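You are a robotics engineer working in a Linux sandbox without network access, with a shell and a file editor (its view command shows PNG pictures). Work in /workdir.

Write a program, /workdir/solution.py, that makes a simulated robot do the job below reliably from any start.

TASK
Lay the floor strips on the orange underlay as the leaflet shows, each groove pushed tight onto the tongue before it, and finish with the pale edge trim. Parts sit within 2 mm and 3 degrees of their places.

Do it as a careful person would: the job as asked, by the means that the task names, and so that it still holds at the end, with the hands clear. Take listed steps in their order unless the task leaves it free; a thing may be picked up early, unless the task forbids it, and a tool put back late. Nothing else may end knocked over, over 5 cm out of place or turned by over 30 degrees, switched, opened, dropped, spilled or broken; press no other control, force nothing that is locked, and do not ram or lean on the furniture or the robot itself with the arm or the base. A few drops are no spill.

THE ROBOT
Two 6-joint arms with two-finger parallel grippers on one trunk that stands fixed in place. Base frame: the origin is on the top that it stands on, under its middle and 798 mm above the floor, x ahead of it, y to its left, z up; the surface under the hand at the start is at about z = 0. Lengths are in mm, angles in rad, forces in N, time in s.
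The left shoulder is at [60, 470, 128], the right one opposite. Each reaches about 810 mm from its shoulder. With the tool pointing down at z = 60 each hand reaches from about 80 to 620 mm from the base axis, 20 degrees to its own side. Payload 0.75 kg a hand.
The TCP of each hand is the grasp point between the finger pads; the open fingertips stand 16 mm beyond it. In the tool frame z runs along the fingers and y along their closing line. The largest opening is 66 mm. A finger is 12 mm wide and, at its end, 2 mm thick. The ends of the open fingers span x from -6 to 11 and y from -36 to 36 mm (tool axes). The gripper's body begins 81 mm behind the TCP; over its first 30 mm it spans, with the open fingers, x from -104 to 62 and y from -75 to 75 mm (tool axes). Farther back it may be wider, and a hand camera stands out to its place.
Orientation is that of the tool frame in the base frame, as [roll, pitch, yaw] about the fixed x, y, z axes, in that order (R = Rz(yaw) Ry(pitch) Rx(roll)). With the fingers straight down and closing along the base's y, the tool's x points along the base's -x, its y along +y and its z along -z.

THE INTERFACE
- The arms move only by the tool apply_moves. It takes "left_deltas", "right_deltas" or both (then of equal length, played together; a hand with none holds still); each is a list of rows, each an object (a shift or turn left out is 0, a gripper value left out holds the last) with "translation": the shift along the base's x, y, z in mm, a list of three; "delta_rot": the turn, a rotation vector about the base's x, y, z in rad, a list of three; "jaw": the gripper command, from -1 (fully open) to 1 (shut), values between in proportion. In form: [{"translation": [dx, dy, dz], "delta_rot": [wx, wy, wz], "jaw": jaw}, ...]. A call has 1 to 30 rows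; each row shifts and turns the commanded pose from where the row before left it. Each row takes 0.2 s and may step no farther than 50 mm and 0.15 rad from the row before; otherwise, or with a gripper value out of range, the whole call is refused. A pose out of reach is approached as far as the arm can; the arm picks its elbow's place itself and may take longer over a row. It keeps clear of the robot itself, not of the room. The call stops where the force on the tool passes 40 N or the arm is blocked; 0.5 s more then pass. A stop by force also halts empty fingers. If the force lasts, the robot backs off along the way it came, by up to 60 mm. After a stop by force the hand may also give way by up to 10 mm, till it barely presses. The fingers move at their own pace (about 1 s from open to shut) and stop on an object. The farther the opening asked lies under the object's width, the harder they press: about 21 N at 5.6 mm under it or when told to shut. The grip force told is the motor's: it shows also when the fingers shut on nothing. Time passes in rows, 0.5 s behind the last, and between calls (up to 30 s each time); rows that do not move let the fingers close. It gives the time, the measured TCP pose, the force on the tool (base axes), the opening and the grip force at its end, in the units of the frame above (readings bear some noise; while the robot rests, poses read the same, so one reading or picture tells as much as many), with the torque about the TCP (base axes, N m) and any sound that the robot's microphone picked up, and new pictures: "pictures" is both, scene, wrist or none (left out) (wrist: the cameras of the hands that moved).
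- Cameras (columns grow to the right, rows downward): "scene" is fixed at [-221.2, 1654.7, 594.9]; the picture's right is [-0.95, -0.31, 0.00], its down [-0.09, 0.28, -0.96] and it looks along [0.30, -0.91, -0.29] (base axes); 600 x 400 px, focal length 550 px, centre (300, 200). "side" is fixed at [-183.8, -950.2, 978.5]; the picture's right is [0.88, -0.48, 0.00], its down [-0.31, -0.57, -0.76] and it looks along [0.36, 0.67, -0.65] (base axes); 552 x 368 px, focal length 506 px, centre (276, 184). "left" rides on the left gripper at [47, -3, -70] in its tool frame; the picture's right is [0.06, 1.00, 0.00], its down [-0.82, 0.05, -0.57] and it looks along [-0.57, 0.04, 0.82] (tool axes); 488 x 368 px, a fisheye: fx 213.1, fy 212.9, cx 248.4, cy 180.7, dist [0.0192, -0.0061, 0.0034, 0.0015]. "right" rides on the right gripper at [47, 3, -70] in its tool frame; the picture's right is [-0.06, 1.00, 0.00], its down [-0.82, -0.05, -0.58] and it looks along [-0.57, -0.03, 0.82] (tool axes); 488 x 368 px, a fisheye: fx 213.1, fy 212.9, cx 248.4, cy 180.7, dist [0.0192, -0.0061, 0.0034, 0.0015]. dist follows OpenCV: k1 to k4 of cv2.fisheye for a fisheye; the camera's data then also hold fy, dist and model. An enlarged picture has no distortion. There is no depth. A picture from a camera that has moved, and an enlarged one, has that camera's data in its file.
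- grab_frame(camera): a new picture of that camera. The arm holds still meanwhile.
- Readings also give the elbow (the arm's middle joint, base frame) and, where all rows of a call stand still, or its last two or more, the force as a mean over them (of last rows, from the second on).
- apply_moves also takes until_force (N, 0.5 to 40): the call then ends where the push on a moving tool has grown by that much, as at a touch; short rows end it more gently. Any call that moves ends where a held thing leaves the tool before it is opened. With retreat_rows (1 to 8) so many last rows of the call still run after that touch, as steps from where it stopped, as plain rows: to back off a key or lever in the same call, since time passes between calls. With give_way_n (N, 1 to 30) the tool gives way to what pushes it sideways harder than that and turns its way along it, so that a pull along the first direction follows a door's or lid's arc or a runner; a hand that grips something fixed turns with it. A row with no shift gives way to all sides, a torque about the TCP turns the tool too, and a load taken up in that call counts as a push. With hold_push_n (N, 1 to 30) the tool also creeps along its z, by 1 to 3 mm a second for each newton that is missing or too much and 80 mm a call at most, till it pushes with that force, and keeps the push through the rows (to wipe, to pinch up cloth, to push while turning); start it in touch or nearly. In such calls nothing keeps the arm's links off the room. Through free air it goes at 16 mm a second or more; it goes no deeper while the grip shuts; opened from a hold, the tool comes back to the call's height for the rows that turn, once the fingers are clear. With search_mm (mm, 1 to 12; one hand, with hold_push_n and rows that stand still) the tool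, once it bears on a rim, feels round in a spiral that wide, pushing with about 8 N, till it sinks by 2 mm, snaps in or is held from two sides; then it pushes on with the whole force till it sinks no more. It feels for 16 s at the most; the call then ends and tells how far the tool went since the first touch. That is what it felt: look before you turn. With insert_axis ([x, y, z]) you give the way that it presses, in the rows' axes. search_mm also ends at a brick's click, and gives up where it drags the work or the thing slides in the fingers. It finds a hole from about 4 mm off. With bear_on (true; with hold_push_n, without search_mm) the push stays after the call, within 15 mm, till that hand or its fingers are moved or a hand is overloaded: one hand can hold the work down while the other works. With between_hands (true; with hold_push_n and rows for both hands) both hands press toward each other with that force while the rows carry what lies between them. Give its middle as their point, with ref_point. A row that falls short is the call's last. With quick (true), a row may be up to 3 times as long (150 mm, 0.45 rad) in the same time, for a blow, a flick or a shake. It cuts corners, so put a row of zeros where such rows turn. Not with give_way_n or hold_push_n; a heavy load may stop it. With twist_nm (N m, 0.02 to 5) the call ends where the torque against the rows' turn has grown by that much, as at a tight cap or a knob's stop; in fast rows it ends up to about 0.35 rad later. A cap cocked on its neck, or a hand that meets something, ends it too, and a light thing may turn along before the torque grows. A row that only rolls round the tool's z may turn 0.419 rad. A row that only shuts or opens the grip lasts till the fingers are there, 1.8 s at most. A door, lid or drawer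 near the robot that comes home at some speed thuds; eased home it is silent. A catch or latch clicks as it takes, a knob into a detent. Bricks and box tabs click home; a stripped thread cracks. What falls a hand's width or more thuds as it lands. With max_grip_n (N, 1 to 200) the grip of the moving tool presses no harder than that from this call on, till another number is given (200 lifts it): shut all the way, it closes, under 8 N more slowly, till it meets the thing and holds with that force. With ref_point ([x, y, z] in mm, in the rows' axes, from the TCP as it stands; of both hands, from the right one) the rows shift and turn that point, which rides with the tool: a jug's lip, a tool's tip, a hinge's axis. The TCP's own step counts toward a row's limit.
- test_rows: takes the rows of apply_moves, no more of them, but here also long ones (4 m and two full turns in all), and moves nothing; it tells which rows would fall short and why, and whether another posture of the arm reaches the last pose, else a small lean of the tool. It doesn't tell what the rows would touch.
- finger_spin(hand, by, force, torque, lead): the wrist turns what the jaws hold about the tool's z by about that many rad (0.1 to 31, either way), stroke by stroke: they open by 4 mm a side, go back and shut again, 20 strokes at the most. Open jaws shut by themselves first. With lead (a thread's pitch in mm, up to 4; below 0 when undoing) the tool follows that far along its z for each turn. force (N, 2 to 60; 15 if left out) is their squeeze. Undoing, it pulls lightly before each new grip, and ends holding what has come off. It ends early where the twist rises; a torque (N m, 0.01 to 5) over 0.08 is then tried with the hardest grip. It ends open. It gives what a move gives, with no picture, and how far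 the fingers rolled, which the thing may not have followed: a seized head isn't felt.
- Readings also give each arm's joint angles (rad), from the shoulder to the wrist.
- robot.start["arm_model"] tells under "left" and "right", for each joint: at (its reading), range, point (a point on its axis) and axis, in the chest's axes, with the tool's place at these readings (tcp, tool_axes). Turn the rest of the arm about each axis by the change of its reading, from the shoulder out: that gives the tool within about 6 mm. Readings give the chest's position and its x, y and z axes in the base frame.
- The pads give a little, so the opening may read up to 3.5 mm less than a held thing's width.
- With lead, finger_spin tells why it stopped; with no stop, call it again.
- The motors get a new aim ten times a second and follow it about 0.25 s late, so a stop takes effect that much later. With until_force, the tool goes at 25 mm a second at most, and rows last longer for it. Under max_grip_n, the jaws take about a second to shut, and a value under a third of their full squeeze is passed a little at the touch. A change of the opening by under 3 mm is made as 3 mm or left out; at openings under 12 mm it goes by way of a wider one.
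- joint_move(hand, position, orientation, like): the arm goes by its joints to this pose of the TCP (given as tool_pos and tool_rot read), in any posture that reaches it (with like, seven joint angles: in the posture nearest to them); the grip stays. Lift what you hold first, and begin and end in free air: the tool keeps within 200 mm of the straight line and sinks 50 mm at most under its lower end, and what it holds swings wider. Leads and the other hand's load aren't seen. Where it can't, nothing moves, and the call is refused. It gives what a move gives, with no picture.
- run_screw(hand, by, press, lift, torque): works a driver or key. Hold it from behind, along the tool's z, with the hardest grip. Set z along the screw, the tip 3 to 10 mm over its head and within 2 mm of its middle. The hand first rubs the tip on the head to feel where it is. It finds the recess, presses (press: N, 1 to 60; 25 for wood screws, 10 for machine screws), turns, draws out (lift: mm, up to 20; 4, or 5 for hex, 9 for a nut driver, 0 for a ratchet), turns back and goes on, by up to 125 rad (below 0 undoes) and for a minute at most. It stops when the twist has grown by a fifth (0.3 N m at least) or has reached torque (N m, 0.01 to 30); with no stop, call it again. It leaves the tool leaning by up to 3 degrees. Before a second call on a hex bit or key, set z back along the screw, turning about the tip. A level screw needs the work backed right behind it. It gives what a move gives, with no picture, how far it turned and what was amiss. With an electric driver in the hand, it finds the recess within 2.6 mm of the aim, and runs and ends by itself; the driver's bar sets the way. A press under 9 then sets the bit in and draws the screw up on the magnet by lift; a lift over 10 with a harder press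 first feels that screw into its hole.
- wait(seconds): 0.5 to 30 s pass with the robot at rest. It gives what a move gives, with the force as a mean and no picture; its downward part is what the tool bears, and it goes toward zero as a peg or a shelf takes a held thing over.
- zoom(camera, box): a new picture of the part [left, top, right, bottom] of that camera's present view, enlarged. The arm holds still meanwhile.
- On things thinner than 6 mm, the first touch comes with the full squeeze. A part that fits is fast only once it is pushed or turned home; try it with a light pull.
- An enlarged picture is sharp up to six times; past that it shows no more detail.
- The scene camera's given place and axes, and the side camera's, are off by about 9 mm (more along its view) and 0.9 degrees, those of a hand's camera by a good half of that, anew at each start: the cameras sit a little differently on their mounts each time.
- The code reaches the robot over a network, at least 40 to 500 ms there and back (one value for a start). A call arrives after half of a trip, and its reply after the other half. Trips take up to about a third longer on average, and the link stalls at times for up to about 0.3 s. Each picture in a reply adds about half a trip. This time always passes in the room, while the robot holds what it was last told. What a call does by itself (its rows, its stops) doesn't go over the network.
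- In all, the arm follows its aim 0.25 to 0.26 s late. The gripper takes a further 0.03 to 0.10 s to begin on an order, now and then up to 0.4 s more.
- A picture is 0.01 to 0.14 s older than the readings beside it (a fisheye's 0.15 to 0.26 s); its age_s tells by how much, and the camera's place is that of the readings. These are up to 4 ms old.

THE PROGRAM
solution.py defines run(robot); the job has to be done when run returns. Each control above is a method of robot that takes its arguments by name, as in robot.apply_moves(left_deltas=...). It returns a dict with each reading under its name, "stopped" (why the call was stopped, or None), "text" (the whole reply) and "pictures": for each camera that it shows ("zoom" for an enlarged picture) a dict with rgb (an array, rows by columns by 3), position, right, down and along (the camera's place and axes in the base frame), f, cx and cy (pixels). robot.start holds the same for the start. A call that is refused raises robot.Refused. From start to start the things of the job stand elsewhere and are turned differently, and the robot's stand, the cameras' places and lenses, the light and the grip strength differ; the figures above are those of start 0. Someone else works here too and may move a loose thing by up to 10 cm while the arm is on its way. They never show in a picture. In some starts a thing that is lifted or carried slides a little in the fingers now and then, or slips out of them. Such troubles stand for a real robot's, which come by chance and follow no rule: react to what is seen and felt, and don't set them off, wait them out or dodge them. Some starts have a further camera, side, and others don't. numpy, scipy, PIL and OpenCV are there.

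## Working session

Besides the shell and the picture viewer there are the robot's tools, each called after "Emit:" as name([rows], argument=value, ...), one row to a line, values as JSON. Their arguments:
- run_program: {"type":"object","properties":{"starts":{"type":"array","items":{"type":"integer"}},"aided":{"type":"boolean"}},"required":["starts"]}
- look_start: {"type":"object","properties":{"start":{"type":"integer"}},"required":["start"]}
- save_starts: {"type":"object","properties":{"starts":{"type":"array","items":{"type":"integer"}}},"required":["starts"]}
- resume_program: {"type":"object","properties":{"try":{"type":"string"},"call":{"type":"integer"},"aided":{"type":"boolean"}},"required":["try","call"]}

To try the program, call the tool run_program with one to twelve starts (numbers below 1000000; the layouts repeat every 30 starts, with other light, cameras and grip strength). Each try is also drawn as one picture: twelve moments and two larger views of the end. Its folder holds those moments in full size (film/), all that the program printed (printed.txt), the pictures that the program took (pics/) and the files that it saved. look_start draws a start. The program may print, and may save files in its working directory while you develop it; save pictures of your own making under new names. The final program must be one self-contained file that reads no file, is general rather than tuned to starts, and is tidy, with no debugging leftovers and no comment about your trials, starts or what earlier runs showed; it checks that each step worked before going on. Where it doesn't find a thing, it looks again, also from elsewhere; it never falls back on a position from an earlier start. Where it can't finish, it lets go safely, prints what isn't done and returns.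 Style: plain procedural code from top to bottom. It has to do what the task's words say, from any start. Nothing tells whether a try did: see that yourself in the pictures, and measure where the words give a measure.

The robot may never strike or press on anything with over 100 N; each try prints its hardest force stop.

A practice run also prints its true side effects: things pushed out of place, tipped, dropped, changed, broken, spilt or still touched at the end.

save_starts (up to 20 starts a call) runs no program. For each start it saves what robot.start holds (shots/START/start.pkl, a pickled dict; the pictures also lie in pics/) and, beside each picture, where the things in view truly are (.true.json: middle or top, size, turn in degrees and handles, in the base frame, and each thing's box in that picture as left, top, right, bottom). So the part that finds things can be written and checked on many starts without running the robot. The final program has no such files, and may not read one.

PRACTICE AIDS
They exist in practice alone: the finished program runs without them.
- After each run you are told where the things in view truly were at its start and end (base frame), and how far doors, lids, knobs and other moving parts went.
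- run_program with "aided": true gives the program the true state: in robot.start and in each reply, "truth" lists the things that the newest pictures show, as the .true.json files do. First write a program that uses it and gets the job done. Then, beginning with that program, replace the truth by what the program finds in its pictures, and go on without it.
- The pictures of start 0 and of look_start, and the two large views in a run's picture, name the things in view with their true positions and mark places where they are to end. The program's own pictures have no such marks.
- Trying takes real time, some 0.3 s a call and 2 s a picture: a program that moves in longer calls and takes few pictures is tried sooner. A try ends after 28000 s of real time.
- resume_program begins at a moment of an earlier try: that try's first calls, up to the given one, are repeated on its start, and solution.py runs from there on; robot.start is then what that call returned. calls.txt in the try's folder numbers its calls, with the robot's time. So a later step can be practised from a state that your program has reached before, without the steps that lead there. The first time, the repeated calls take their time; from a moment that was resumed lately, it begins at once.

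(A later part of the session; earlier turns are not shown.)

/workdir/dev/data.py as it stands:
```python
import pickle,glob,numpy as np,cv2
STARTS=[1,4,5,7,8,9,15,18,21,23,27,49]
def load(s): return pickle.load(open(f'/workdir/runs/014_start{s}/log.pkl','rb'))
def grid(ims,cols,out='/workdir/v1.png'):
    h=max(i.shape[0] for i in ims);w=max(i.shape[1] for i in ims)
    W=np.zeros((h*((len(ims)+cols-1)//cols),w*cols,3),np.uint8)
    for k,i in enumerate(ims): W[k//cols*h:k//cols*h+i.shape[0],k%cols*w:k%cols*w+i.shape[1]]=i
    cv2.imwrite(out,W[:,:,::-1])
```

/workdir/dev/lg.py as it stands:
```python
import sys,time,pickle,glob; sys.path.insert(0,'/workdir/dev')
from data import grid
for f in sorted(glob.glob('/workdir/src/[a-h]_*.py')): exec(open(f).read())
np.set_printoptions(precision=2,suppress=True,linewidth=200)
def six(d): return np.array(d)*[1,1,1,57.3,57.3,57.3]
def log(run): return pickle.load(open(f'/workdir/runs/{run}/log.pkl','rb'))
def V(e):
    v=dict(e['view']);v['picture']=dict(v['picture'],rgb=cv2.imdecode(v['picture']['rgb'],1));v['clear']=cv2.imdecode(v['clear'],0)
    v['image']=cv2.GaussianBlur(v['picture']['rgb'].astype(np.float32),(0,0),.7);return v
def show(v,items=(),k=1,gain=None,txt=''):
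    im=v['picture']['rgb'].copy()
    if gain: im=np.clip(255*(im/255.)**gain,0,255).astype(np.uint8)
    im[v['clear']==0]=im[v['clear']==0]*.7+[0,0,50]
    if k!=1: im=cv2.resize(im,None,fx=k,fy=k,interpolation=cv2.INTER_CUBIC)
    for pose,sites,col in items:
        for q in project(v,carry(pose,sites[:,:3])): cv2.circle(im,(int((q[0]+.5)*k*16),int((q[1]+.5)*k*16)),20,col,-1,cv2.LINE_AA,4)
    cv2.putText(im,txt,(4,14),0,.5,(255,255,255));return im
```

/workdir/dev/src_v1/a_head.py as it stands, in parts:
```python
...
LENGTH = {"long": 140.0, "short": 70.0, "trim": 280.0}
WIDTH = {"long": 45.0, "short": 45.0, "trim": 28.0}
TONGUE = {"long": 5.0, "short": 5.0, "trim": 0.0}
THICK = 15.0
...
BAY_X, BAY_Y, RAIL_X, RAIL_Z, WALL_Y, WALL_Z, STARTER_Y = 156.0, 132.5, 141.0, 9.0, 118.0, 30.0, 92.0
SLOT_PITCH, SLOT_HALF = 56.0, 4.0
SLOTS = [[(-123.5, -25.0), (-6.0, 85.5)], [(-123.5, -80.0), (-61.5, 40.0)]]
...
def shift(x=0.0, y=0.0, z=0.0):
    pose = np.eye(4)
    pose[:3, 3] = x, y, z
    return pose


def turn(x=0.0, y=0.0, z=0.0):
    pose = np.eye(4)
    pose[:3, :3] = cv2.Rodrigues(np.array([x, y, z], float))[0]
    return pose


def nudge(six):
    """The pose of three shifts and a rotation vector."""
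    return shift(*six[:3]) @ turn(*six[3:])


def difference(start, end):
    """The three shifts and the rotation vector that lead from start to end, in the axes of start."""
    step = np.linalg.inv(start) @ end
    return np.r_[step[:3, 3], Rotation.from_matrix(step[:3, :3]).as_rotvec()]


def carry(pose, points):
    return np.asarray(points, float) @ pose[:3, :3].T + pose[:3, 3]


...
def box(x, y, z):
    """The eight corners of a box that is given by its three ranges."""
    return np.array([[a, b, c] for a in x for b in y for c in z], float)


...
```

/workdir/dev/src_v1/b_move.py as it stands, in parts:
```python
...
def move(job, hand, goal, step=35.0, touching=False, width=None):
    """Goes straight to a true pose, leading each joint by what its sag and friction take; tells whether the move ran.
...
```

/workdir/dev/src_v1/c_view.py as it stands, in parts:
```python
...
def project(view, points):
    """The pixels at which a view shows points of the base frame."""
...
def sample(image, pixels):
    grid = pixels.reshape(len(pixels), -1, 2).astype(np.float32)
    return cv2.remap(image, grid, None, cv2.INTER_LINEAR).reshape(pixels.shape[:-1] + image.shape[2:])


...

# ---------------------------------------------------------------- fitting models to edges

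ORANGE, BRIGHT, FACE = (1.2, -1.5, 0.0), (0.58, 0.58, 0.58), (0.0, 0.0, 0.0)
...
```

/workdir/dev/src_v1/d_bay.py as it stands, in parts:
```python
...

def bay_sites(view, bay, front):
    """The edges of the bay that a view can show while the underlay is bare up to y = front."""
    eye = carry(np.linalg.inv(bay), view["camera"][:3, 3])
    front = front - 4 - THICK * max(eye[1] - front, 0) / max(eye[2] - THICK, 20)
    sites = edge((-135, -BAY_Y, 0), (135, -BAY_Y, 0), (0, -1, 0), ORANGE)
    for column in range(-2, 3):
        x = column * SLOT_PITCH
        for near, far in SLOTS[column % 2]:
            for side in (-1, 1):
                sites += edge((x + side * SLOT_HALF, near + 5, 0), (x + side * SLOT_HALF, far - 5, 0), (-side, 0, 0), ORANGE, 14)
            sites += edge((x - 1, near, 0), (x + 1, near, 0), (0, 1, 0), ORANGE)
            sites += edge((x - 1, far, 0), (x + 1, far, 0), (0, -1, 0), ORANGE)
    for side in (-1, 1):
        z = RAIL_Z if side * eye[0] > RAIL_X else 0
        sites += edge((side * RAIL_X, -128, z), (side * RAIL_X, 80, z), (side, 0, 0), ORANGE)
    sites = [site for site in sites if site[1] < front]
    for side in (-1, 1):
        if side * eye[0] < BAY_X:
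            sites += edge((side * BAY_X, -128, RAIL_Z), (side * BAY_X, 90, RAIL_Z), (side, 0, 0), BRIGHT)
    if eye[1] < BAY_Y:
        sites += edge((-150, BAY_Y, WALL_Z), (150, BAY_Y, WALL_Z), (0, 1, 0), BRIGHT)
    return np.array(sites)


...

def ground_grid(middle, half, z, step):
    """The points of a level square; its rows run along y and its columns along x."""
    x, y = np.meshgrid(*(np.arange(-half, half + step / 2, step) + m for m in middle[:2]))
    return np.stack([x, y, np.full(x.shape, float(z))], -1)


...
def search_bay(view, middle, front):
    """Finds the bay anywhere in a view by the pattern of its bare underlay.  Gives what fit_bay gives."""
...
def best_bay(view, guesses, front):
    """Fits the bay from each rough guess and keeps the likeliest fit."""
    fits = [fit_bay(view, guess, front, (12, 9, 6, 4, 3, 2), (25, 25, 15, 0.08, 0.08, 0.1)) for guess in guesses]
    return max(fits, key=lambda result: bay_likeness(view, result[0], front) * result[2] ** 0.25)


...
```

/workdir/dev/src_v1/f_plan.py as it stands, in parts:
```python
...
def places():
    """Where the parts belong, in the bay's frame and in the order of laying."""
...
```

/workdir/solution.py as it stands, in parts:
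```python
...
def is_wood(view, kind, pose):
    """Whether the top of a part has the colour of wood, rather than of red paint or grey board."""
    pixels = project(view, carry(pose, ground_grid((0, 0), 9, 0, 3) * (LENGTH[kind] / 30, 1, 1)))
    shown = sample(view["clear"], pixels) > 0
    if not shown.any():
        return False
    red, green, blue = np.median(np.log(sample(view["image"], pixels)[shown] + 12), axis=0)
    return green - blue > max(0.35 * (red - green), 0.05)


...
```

View /workdir/v1.png

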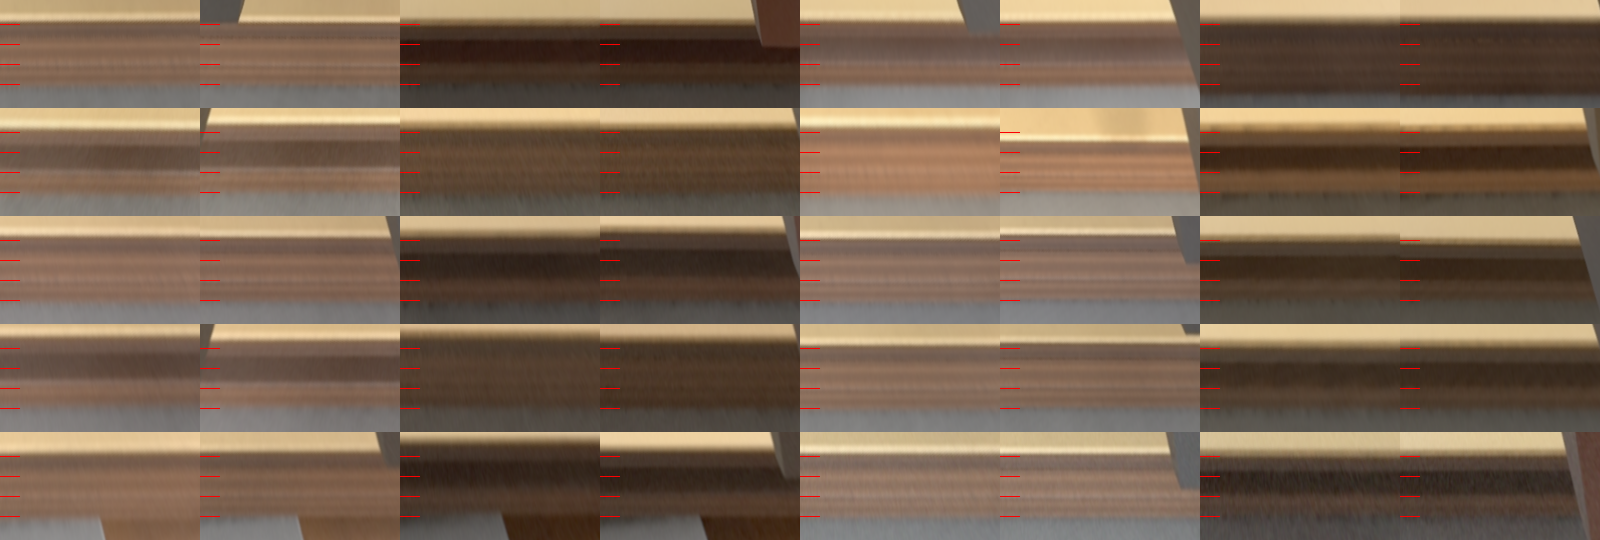

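```bash
cd /workdir && sed -n '/^t6[2-9]/,/^t105/p' runs/015_start4/out.txt | head -50 | cut -c1-150; echo; sed -n '/^t15[0-9]/,/^t179/p' runs/015_start2/out.txt | head -34 | cut -c1-150
```

```text
t62  examine {long [484.5 -471.9 19.4 y-43]} -> True #43
t62  plan {long [484.5 -471.9 19.4 y-43]} {long [-70.0 69.5 15.0 y0]} -> (right [-2.4 -2.5 2.4 y-0] None) #43
t65       . r f [ 481.  -472.4   48.8] err [ 0.5  0.3 -0.2] [-0.   0.  -0.2] F [2.3 0.6 3.2] op 61.9
t65      fit [-1.2 -0.2  0.7  0.   0.5  0.1] 1.00
t66       . r f [ 480.  -471.8   43.5] err [0.  1.  0.4] [-0.  -0.1 -0.1] F [ 1.1 -0.1  2. ] op 61.9
t68       . r f [ 480.  -471.8   22.5] err [-0.  -0.6 -2.3] [-0.1 -0.2 -0.2] F [-0.1  1.1  2. ] op 61.9
t69  pick right {long [484.5 -471.9 19.4 y-43]} [-2.4 -2.5 2.4 y-0] -> [-1.8 -2.5 -0.0 y-0] #49
t75      fit [ 0.7 -0.4  0.3 -0.   0.3  0.1] 0.81
t75  hover right long [-1.8 -2.5 -0.0 y-0] [-64.0 51.5 17.5 y0] -> ({ } [-2.5 -2.1 -0.3 y-0]) #52
t75      bay [-1.5 -0.7  0.1] True
t77       . r f [307.1  43.6  65.2] err [-1.6 -0.9 -7.5] [-0.4 -0.3 -0.3] F [1.4 4.4 0.7] op 48.9
t78       . r f [307.1  43.6  49.2] err [-0.9 -0.2 -0.7] [ 0.  -0.1 -0.2] F [0.6 2.6 3.1] op 48.9
t79       . r T [301.1  44.1  49.2] err [ 1.5 -0.6 -0.4] [0.  0.1 0.1] F [ 5.2 12.5 -0.4] op 48.9
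t80       . r T [298.6  44.3  49.2] err [ 1.5 -0.4 -0.6] [ 0.  -0.1  0.2] F [ 4.9 12.2  0.1] op 48.9
t80       . r T [296.1  44.5  49.2] err [ 2.6 -0.6 -0.2] [0.1 0.1 0.3] F [ 6.2 11.5  0.6] op 48.9
t81       . r T [293.7  44.7  49.2] err [ 5.3 -1.3 -0. ] [0.2 0.3 0.5] F [ 6.8 13.1 -0.3] op 48.9
t82       . r T [294.7  44.6  44.2] err [ 3.9 -1.2  4.1] [0.1 0.2 0.3] F [-2.4 -6.9  3.3] op 48.9
t82  insert right {long [-70.0 69.5 15.0 y0]} [-2.5 -2.1 -0.3 y-0] -> True #59
t86      fit [ 0.9 -0.9  3.4 -0.1  0.8 -0.2] 1.00
t86  lies_in_row right {long [-70.0 69.5 15.0 y0]} {long [303.6 45.2 50.4 y-5]} -> True #63
t93       . r f [300.4   4.3  73.2] err [-0.6 -0.4  3.6] [-0.   0.2 -0.2] F [0.8 0.9 3.2] op 0.0
t94       . r f [300.4   4.3  51.2] err [0.4 0.1 0.2] [ 0.1 -0.1 -0.1] F [1.6 1.8 3.1] op 0.0
t96       . r T [302.3  28.   51.2] err [ 0.9 -0.5  1.2] [ 0.  -0.3  0.1] F [-4.1 -8.5  0.4] op 0.0
t96       . r T [302.5  30.5  51.2] err [1.5 0.1 1.6] [ 0.1 -0.2  0.1] F [-4.2 -9.4  0.8] op 0.0
t97       . r T [302.7  33.   51.2] err [ 1.1 -0.1  1.6] [ 0.1 -0.2  0. ] F [-3.5 -9.3  1. ] op 0.0
t98       . r T [302.9  35.5  51.2] err [ 1.2 -0.4  1.7] [-0.1 -0.3  0.2] F [ -3.3 -10.3   0.7] op 0.0
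t99       . r T [303.1  38.   51.2] err [ 1.5 -1.7  1.7] [ 0.2 -0.4  0.1] F [ -4.2 -13.1   1.6] op 0.0
t100       . r T [303.3  40.5  51.2] err [ 1.5 -3.9  1.6] [ 0.8 -0.1 -0. ] F [ -6.6 -20.4   2.8] op 0.0
t101       . r f [304.1  31.6  52.8] err [-0.2  1.4 -0.2] [-0.1 -0.1  0. ] F [4.9 9.2 0.2] op 0.0
t104      bay [ 0.2 -0.9 -0.1] True
t104      TRUE off [-0.1  0.1  0.5] yaw 1.0 tilt 0 bay [375.0, -10.0, 36.0] -5.0
t104  push_home right {long [-70.0 69.5 15.0 y0]} {long [303.6 45.2 50.4 y-5]} -> True #77
t104 lay {long [-70.0 69.5 15.0 y0]} -> True #77
t108  examine {long [287.4 -469.2 24.8 y81]} -> True #80
t108  plan {long [287.4 -469.2 24.8 y81]} {long [70.0 69.5 15.0 y0]} -> (right [-38.4 -2.5 1.7 y180] None) #80
t112       . r f [ 284.  -507.4   48.9] err [ 0.  -0.1  1. ] [-0.1 -0.  -0.1] F [ 1.1 -1.9  3.3] op 61.9
t112      fit [-0.5  0.7  0.8 -1.2  1.1  0.3] 0.37
t112  pick right {long [287.4 -469.2 24.8 y81]} [-38.4 -2.5 1.7 y180] -> None #83
t117  examine {long [285.4 -247.5 32.2 y179]} -> True #87
t117  plan {long [285.4 -247.5 32.2 y179]} {long [70.0 69.5 15.0 y0]} -> (right [-38.4 -2.5 1.7 y180] None) #87
t121       . r f [ 323.4 -245.5   65.4] err [0.1 0.8 0.2] [ 0.2 -0.1 -0. ] F [1.2 0.3 2.4] op 61.9
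t121      fit [ 1.8 -0.1 -1.7 -0.3 -1.8  0.7] 0.37
t121  pick right {long [285.4 -247.5 32.2 y179]} [-38.4 -2.5 1.7 y180] -> None #90
t128  examine {long [457.9 -246.7 23.4 y-179]} -> True #94
t128  plan {long [457.9 -246.7 23.4 y-179]} {long [70.0 69.5 15.0 y0]} -> (right [0.0 -2.5 2.0 y-0] [-40.0 0.0 15.0 y0]) #94
t132       . r f [ 457.8 -244.2   52.4] err [ 0.5  1.  -0.8] [-0.2 -0.1  0.2] F [1.3 1.2 1.8] op 61.9
t132      fit [ 0.4 -0.1 -0.5  0.6  0.5  0.1] 1.00
t134       . r f [ 457.4 -244.1   24.9] err [-0.3 -1.1 -0.9] [-0.1  0.  -0.2] F [1.8 0.8 2.1] op 61.9
t135  pick right {long [457.9 -246.7 23.4 y-179]} [0.0 -2.5 2.0 y-0] -> [0.6 -2.5 0.6 y-0] #99
t142      fit [ 1.5 -0.4 -0.1 -0.2  0.8 -0.2] 0.76

t150      fit [ 0.4  0.1 -0.4 -0.2 -0.2  0.3] 0.83
t150  hover left long [-2.1 -2.5 4.4 y180] [-64.0 51.5 17.5 y0] -> ({ } [-2.6 -2.6 4.8 y180]) #98
t150      bay [-1.2  0.  -0.1] True
t152       . l f [399.9  34.8  70.3] err [ 0.3  1.  -3.3] [ 0.2  0.1 -0.1] F [1.6 1.7 1.7] op 49.1
t154       . l f [399.9  34.8  54.3] err [-0.   0.6 -1.7] [0.1 0.1 0.1] F [2.1 1.9 3. ] op 49.1
t155       . l T [400.   40.8  54.3] err [-1.6  0.  -2.4] [ 0.   0.  -0.1] F [ 7.8  6.5 -0.5] op 49.1
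t156       . l T [400.   43.3  54.3] err [-0.4 -1.  -1.8] [ 0.  -0.2  0.1] F [ 8.8  8.  -0.9] op 49.1
t157       . l T [400.1  45.8  54.3] err [ 2.  -1.7 -1.1] [-0.1 -0.6  0.1] F [11.6  9.2 -1.5] op 49.1
t158       . l T [400.1  48.3  54.3] err [ 4.5 -2.4 -0.6] [-0.2 -0.9  0.4] F [13.9  9.5 -2.2] op 49.1
t159       . l T [400.1  47.3  49.3] err [ 3.7 -2.8  3. ] [-0.1 -0.9 -0. ] F [4.5 1.5 3.7] op 49.1
t159  insert left {long [-70.0 69.5 15.0 y0]} [-2.6 -2.6 4.8 y180] -> True #105
t163      fit [ 0.  -2.2  0.2  0.2  0.1  0.2] 0.96
t163  lies_in_row left {long [-70.0 69.5 15.0 y0]} {long [400.4 39.2 47.2 y-91]} -> True #109
t166       . l f [361.   38.9  73.5] err [0.6 0.3 0.3] [-0.1 -0.2  0.2] F [ 1.4 -0.6  1.7] op 0.0
t168       . l f [361.   38.9  51.5] err [0.6 0.2 0.7] [0.  0.1 0. ] F [0.9 0.7 2.4] op 0.0
t170       . l T [386.2  38.5  51.5] err [0.1 0.3 3.2] [-0.  -0.1  0. ] F [-8.3 -7.5  0.9] op 0.0
t170       . l T [388.7  38.4  51.5] err [0.9 1.2 3.5] [-0.1 -0.1  0. ] F [-7.3 -7.4  0.1] op 0.0
t172       . l T [391.2  38.4  51.5] err [ 1.8 -0.   3.5] [-0.  0. -0.] F [-8.1 -8.   0.2] op 0.0
t172       . l T [393.7  38.3  51.5] err [ 1.9 -2.1  3.4] [-0.   0.   0.2] F [-9.2 -9.1  1.2] op 0.0
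t173       . l T [396.2  38.3  51.5] err [ 1.9 -4.5  3.4] [0.2 0.1 0.3] F [ -8.7 -12.2   1. ] op 0.0
t175       . l f [386.7  36.5  54.9] err [-0.7  1.5 -3.8] [0.1 0.3 0. ] F [8.4 8.3 0.6] op 0.0
t178      bay [-0.   0.9  0.2] True
t178      TRUE off [0.  0.  0.5] yaw 0.0 tilt 0 bay [351.0, -30.0, 36.0] -90.0
t178  push_home left {long [-70.0 69.5 15.0 y0]} {long [400.4 39.2 47.2 y-91]} -> True #122
t178 lay {long [-70.0 69.5 15.0 y0]} -> True #122
t187  examine {long [458.8 -247.9 25.9 y-179]} -> True #126
t187  plan {long [458.8 -247.9 25.9 y-179]} {long [70.0 69.5 15.0 y0]} -> (right [-0.0 -2.5 2.0 y180] None) #126
t191       . r f [ 458.8 -245.4   54.9] err [0.3 0.7 0.1] [ 0.2  0.1 -0.3] F [0.2 0.6 3. ] op 62.0
t191      fit [ 0.2  0.  -0.4  0.  -0.6  0. ] 1.00
t193       . r f [ 458.6 -245.4   27.5] err [ 0.5  1.1 -0.1] [0.  0.4 0. ] F [-0.   1.3  2.3] op 62.0
t195  pick right {long [458.8 -247.9 25.9 y-179]} [-0.0 -2.5 2.0 y180] -> [-0.5 -2.5 0.7 y180] #131
t206      fit [ 2.  -0.4  1.7 -0.   2.2  0.7] 0.64
t206  hover right long [-0.5 -2.5 0.7 y180] [76.0 51.5 23.8 y0] -> ({ } [-2.5 -2.1 -1.1 y179]) #135
t206      bay [-0.2  1.6 -0.3] True
```

```bash
cd /workdir && python3 - <<'E'
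s=open('src/c_view.py').read()
s=s[:s.index('# ---------------------------------------------------------------- fitting models to edges')]
s+='''# ---------------------------------------------------------------- edges

def edge(start, end, outward, spacing):
    """Sites along an edge of a model, each with its place, half a step along the edge and the outward direction."""
    start, end = np.array(start, float), np.array(end, float)
    count = max(1, int(round(np.linalg.norm(end - start) / spacing)))
    step = (end - start) / count
    return [np.r_[start + step * (k + 0.5), step / 2, outward] for k in range(count)]


def look_across(view, pose, sites, reach, count):
    """Samples a view in so many steps across each site of a model, as far as reach (mm) to either side.

    Gives the size of a step (pixels), the colours, which of them show the room, and by how many pixels
    each site moves outward with each of the six ways in which the model can move.
    """
    points = carry(pose, sites[:, :3])
    pixels = project(view, points)
    along = project(view, points + sites[:, 3:6] @ pose[:3, :3].T) - pixels
    outward = project(view, points + sites[:, 6:9] @ pose[:3, :3].T) - pixels
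    normal = along[:, ::-1] * [-1, 1] / np.maximum(np.linalg.norm(along, axis=1, keepdims=True), 1e-9)
    scale = (normal * outward).sum(1, keepdims=True)
    normal *= np.sign(scale)
    step = (np.clip(np.abs(scale) * reach, 2.0, count) + 1.5) / (count // 2)
    lines = pixels[:, None] + np.linspace(-0.8, 0.8, 5)[:, None] * along[:, None]
    probes = lines[:, :, None] + (np.arange(count) - count // 2)[:, None] * (step * normal)[:, None, None]
    usable = sample(view["clear"], probes).all(1) & (np.abs(scale) > 0.25)
    slope = np.stack([((project(view, points + 0.1 * axis) - pixels) * normal).sum(1) / 0.1 for axis in pose[:3, :3].T], 1)
    return step, sample(view["image"], probes).mean(1), ndimage.minimum_filter1d(usable, 3, axis=1), np.c_[slope, np.cross(sites[:, :3], slope)]


def crests(strength, usable):
    """Keeps the strength of an edge only where it peaks."""
    peaks = (strength == ndimage.maximum_filter1d(strength, 3, axis=1)) & usable
    peaks[:, [0, -1]] = False
    return np.maximum(strength, 0) * peaks


def tinted(image):
    """The logarithm of colours, with changes of hue made to count more than changes of shade."""
    colours = np.log(image + 12)
    return 2 * colours - 1.2 * colours.mean(-1, keepdims=True)


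'''
open('src/c_view.py','w').write(s)

s=open('src/d_bay.py').read()
a=s.index('def bay_sites');b=s.index('def ground_grid')
s=s[:a]+'''ORANGE, BRIGHT = (1.2, -1.5, 0.0), (0.58, 0.58, 0.58)


def bay_sites(view, bay, front):
    """The edges of the bay that a view can show while the underlay is bare up to y = front, and the colour that falls off at each."""
    eye = carry(np.linalg.inv(bay), view["camera"][:3, 3])
    front = front - 4 - THICK * max(eye[1] - front, 0) / max(eye[2] - THICK, 20)
    inner, outer = edge((-135, -BAY_Y, 0), (135, -BAY_Y, 0), (0, -1, 0), 10), []
    for column in range(-2, 3):
        x = column * SLOT_PITCH
        for near, far in SLOTS[column % 2]:
            for side in (-1, 1):
                inner += edge((x + side * SLOT_HALF, near + 5, 0), (x + side * SLOT_HALF, far - 5, 0), (-side, 0, 0), 14)
            inner += edge((x - 1, near, 0), (x + 1, near, 0), (0, 1, 0), 2) + edge((x - 1, far, 0), (x + 1, far, 0), (0, -1, 0), 2)
    for side in (-1, 1):
        z = RAIL_Z if side * eye[0] > RAIL_X else 0
        inner += edge((side * RAIL_X, -128, z), (side * RAIL_X, 80, z), (side, 0, 0), 10)
        if side * eye[0] < BAY_X:
            outer += edge((side * BAY_X, -128, RAIL_Z), (side * BAY_X, 90, RAIL_Z), (side, 0, 0), 10)
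    if eye[1] < BAY_Y:
        outer += edge((-150, BAY_Y, WALL_Z), (150, BAY_Y, WALL_Z), (0, 1, 0), 10)
    inner = [site for site in inner if site[1] < front]
    return np.array(inner + outer), np.array([ORANGE] * len(inner) + [BRIGHT] * len(outer))


def fit_bay(view, bay, front, reaches, freedom):
    """Moves the bay from a guess till its edges lie on those of a view; freedom is how far each of its six ways may be off.

    Gives the pose, the share of the edges in view that were found, and their number.
    """
    sites, falling = bay_sites(view, bay, front)
    pose, each, stiffness = bay, np.arange(len(sites)), 1 / np.square(freedom)
    for reach in reaches:
        step, colours, usable, slopes = look_across(view, pose, sites, reach, 41)
        strength = -np.einsum("nmc,nc->nm", np.gradient(colours, axis=1), falling) / (colours.mean((1, 2))[:, None] + 12) / step
        peaks, seen = crests(strength, usable), usable[:, 18:23].all(1)
        best = np.clip((peaks * np.exp(-np.linspace(-1.2, 1.2, 41) ** 2)).argmax(1), 1, 39)
        before, top, after = (strength[each, best + k] for k in (-1, 0, 1))
        offset = (best - 20 + np.clip(0.5 * (before - after) / np.minimum(before - 2 * top + after, -1e-9), -0.5, 0.5)) * step[:, 0]
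        trust = np.clip(peaks[each, best] / 0.03 - 0.3, 0, 1) * seen
        room = np.maximum(0.3 * reach * np.linalg.norm(slopes[:, :3], axis=1), 0.5)
        change = np.zeros(6)
        for _ in range(4):
            weight = trust / (1 + ((slopes @ change - offset) / room) ** 2) ** 2 / room ** 2
            change = np.linalg.solve(slopes.T @ (slopes * weight[:, None]) + np.diag(stiffness),
                                     slopes.T @ (weight * offset) - stiffness * difference(bay, pose))
        pose = pose @ nudge(change)
    found = ((trust > 0.2) & (np.abs(slopes @ change - offset) < 1.5 * room)).sum()
    return pose, found / max(seen.sum(), 30), found


'''+s[b:]
open('src/d_bay.py','w').write(s)
E
cat > src/e_part.py <<'E'
# ---------------------------------------------------------------- the parts

def part_box(kind, margin=0.0):
    half = LENGTH[kind] / 2 + margin
    return box((-half, half), (-WIDTH[kind] / 2 - TONGUE[kind] - margin, WIDTH[kind] / 2 + margin), (-THICK, 0))


def part_sites(view, kind, pose):
    """The edges of a part that a view can tell apart, and for each site the side of the top face that it is on, or -1."""
    eye = carry(np.linalg.inv(pose), view["camera"][:3, 3])
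    half = np.array([LENGTH[kind], WIDTH[kind], 0]) / 2
    sites, sides = [], []
    for side, outward in enumerate(np.array([(1, 0, 0), (-1, 0, 0), (0, 1, 0), (0, -1, 0)], float)):
        along = np.abs(outward[[1, 0, 2]]) * (half - 3)
        slant = (eye @ outward - half @ np.abs(outward)) / max(eye[2], 20)
        tongue = [(TONGUE[kind], 5.3), (TONGUE[kind], 10)] if outward[1] < 0 and TONGUE[kind] else []
        shown = -np.inf
        for out, down in [(0, 0), *tongue, (0, THICK)]:
            if out + down * slant > shown + 2:
                shown, middle = out + down * slant, outward * (half + out) - (0, 0, down)
                sites += edge(middle - along, middle + along, outward, 5 if outward[0] else 8)
                sides += [-1 if down else side] * (len(sites) - len(sides))
    return np.array(sites), np.array(sides)


def fit_part(view, kind, guess, freedom):
    """Finds a part near a guess with a crowd of poses that gathers where the most edges are met.

    Freedom is how far each of its six ways is likely to be off.  Gives a part with its pose, the merit of that pose
    beside others, and a score from 0 to 1 for how well the view shows all sides of its top face.
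    """
    chance, pose = np.random.default_rng(0), guess
    for spread, blurs in ((freedom, np.geomspace(1.6, 0.6, 10)), (np.minimum(freedom, (1.5, 1, 1, 0.03, 0.02, 0.015)), np.geomspace(0.7, 0.4, 6))):
        sites, sides = part_sites(view, kind, pose)
        reach, each, offset = 2.5 * max(spread[:2]) + 4, np.arange(len(sites)), difference(guess, pose)
        step, colours, usable, slopes = look_across(view, pose, sites, reach, 101)
        worth = crests(np.linalg.norm(np.gradient(tinted(colours), axis=1), axis=2) / step - 0.015, usable)
        worth /= worth + 0.03
        crowd = chance.standard_t(4, (3000, 6)) * spread
        for blur in 50 * blurs / reach:
            near = np.max([np.roll(worth, k, 1) * np.exp(-0.5 * (k / blur) ** 2) for k in range(-int(3 * blur), int(3 * blur) + 1)], 0)
            near = np.where(usable, near, 0.25)
            near[:, [0, -1]] = 0
            met = near[each, np.clip(crowd @ (slopes / step).T + 50.5, 0, 100).astype(int)]
            merit = (met - 0.25).sum(1) - 1.5 * np.log1p(np.square((crowd + offset) / freedom) / 2).sum(1)
            best = np.argsort(-merit)[:150]
            scatter = chance.multivariate_normal(np.zeros(6), np.cov(crowd[best].T), 1200) * chance.choice([0.15, 0.4, 1], (1200, 1))
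            crowd = np.r_[crowd[best], np.repeat(crowd[best], 8, 0) + scatter]
        pose = pose @ nudge(crowd[0])
    seen = [usable[:, 48:53].all(1) & (sides == side) for side in range(4)]
    shares = [met[best[0], side].mean() for side in seen if side.sum() >= 3]
    score = (min(shares) + np.mean(shares)) / 2 * (0.6 + 0.1 * len(shares)) if len(shares) >= 3 else 0.0
    return {"kind": kind, "pose": pose, "merit": merit[best[0]], "score": score, "sided": False}


def fit_either_way(view, kind, guess, freedom):
    """Fits a part with its groove on either side; the likelier one comes first."""
    return sorted((fit_part(view, kind, guess @ turn(z=way), freedom) for way in (0, np.pi)), key=lambda part: -part["merit"])


def ridges(plan, known):
    """How plainly a map shows an edge that runs along its rows near each point, from 0 to 1."""
    fall = cv2.blur(np.gradient(plan, axis=0), (7, 1))
    strength = np.sqrt(cv2.transform(fall * fall, np.ones((1, 3))))
    worth = np.maximum(strength - 0.03, 0) * (strength == cv2.dilate(strength, np.ones((3, 1))))
    worth /= worth + 0.03
    return np.where(known, np.maximum(cv2.dilate(worth, np.ones((3, 1))), 0.8 * cv2.dilate(worth, np.ones((5, 1)))), np.float32(0.5))


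def outlines(view, middle, half, z):
    """Looks for plain, warm-coloured rectangles of the parts' sizes about the height z.  Gives them as parts, the plainest first."""
    step = 1.6
    grid = ground_grid((0, 0), half, 0, step)
    pixels, centre = project(view, grid + (*middle[:2], z)), [(len(grid) - 1) / 2] * 2
    whole = np.dstack([tinted(sample(view["image"], pixels)), cv2.erode(sample(view["clear"], pixels), np.ones((3, 3)))])
    found = []
    for angle in range(0, 180, 3):
        turned = cv2.warpAffine(whole, cv2.getRotationMatrix2D(centre, angle, 1), grid.shape[:2])
        plan, known = turned[..., :3], turned[..., 3] > 0.99
        lengthwise, crosswise = ridges(plan, known), ridges(plan.swapaxes(0, 1), known.T).T
        plain = np.where(known, plan[..., 0] - plan[..., 2] > 0.2, np.float32(0.6)) - (lengthwise + crosswise) / 2
        for kind in LENGTH:
            x, y = round(LENGTH[kind] / 2 / step), round(WIDTH[kind] / 2 / step)
            sides, ends = cv2.blur(lengthwise, (2 * x - 5, 1)), cv2.blur(crosswise, (1, 2 * y - 5))
            four = [np.roll(sides, y, 0), np.roll(sides, -y, 0), np.roll(ends, x, 1), np.roll(ends, -x, 1)]
            split = cv2.dilate(cv2.blur(crosswise * known, (1, 2 * y - 7)), np.ones((1, 2 * x - 13)))
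            score = (np.min(four, 0) + np.mean(four, 0)) / 2 + cv2.blur(plain, (2 * x - 9, 2 * y - 9)) - 1 - 0.4 * split
            for row, column in np.argwhere((score > 0.3) & (score == cv2.dilate(score, np.ones((9, 9))))):
                pose = shift(*middle[:2], z) @ turn(z=np.radians(angle)) @ shift(*grid[row, column])
                found.append({"kind": kind, "pose": pose, "score": float(score[row, column])})
    found = [part for kind in LENGTH for part in best_apart([part for part in found if part["kind"] == kind])]
    return sorted(found, key=lambda part: -part["score"])[:30]


def overlap(part, other):
    """Whether two parts would lie partly over the same ground."""
    core = np.linspace((10 - LENGTH[part["kind"]] / 2, 0, 0), (LENGTH[part["kind"]] / 2 - 10, 0, 0), 12)
    x, y, _ = np.abs(carry(np.linalg.inv(other["pose"]) @ part["pose"], core)).T
    return ((x < LENGTH[other["kind"]] / 2) & (y < WIDTH[other["kind"]] / 2 + 6)).any()


def best_apart(parts):
    """Of parts that overlap, keeps the one with the best score."""
    kept = []
    for part in sorted(parts, key=lambda part: -part["score"]):
        if not any(overlap(part, other) for other in kept):
            kept.append(part)
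    return kept


def is_wood(view, part):
    """Whether the top of a part has the colour of wood, rather than of red paint or grey board."""
    pixels = project(view, carry(part["pose"], ground_grid((0, 0), 9, 0, 3) * (LENGTH[part["kind"]] / 30, 1, 1)))
    shown = sample(view["clear"], pixels) > 0
    if not shown.any():
        return False
    red, green, blue = np.median(np.log(sample(view["image"], pixels)[shown] + 12), axis=0)
    return green - blue > max(0.35 * (red - green), 0.05)


def flank_shade(view, pose, side):
    """How much darker the middle of a flank of the trim is than its foot; the groove makes it so.  None if it isn't in view."""
    x, z = np.meshgrid(np.arange(-30, 30.0), np.arange(4, -19, -0.5))
    pixels = project(view, carry(pose, np.stack([x, np.full(x.shape, side * WIDTH["trim"] / 2), z], -1)))
    shown = sample(view["clear"], pixels).all(0)
    if shown.sum() < 15:
        return None
    shade = np.median(np.log(sample(view["image"], pixels).mean(2) + 12)[:, shown], 1)
    top = np.diff(shade[:17]).argmin() + 1
    return shade[top + 22:top + 27].mean() - shade[top + 12:top + 19].mean()


E
cat > dev/t12.py <<'E'
from lg import *
old={}
for f in sorted(glob.glob('/workdir/dev/src_v1/[a-e]_*.py')): exec(open(f).read(),old)
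D=[]
for r in ['016_start31','016_start40','016_start53','015_start2','015_start4']:
    for e in log(r):
        if e['tag'] in('measure_bay','seam'):
            v=V(e);G=[e['bay']@shift(*w) for w in ((0,0),(-10,0),(10,0),(0,10),(0,-10))];fr=places()[e['laid']]['front']
            a=old['best_bay'](v,G,fr);b=best_bay(v,G,fr);D.append(np.r_[six(difference(a[0],b[0])),a[1],b[1]])
D=np.array(D);print(len(D),abs(D).mean(0),abs(D).max(0),D[:,6:].min(0))
for r in ['016_start31','016_start40','016_start53']:
    for e in log(r):
        if e['tag']=='find_bay': v=V(e);a=old['search_bay'](v,(330,0),87);b=search_bay(v,(330,0),87);print(six(difference(a[0],b[0])),a[1],b[1])
E
cd dev && python3 t12.py
```

```text
58 [0.06 0.11 0.07 0.07 0.06 0.04 0.83 0.82] [0.35 0.55 0.24 0.31 0.25 0.32 0.97 0.96] [0.61 0.6 ]
[ 0.11 -0.07  0.06 -0.02  0.06 -0.  ] 0.8661087866108786 0.8493723849372385
[-0.13 -0.02 -0.1   0.08 -0.07 -0.01] 0.9085714285714286 0.8857142857142857
[ 0.06 -0.18  0.15  0.2  -0.11 -0.02] 0.9113924050632911 0.8616352201257862
[ 0.11 -0.03 -0.06 -0.06  0.09  0.02] 0.8350515463917526 0.7989690721649485
[-0.06 -0.01  0.02  0.02 -0.05  0.  ] 0.8883720930232558 0.8790697674418605
[-0.04 -0.07 -0.02  0.09 -0.09 -0.04] 0.9239766081871345 0.8596491228070176
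```

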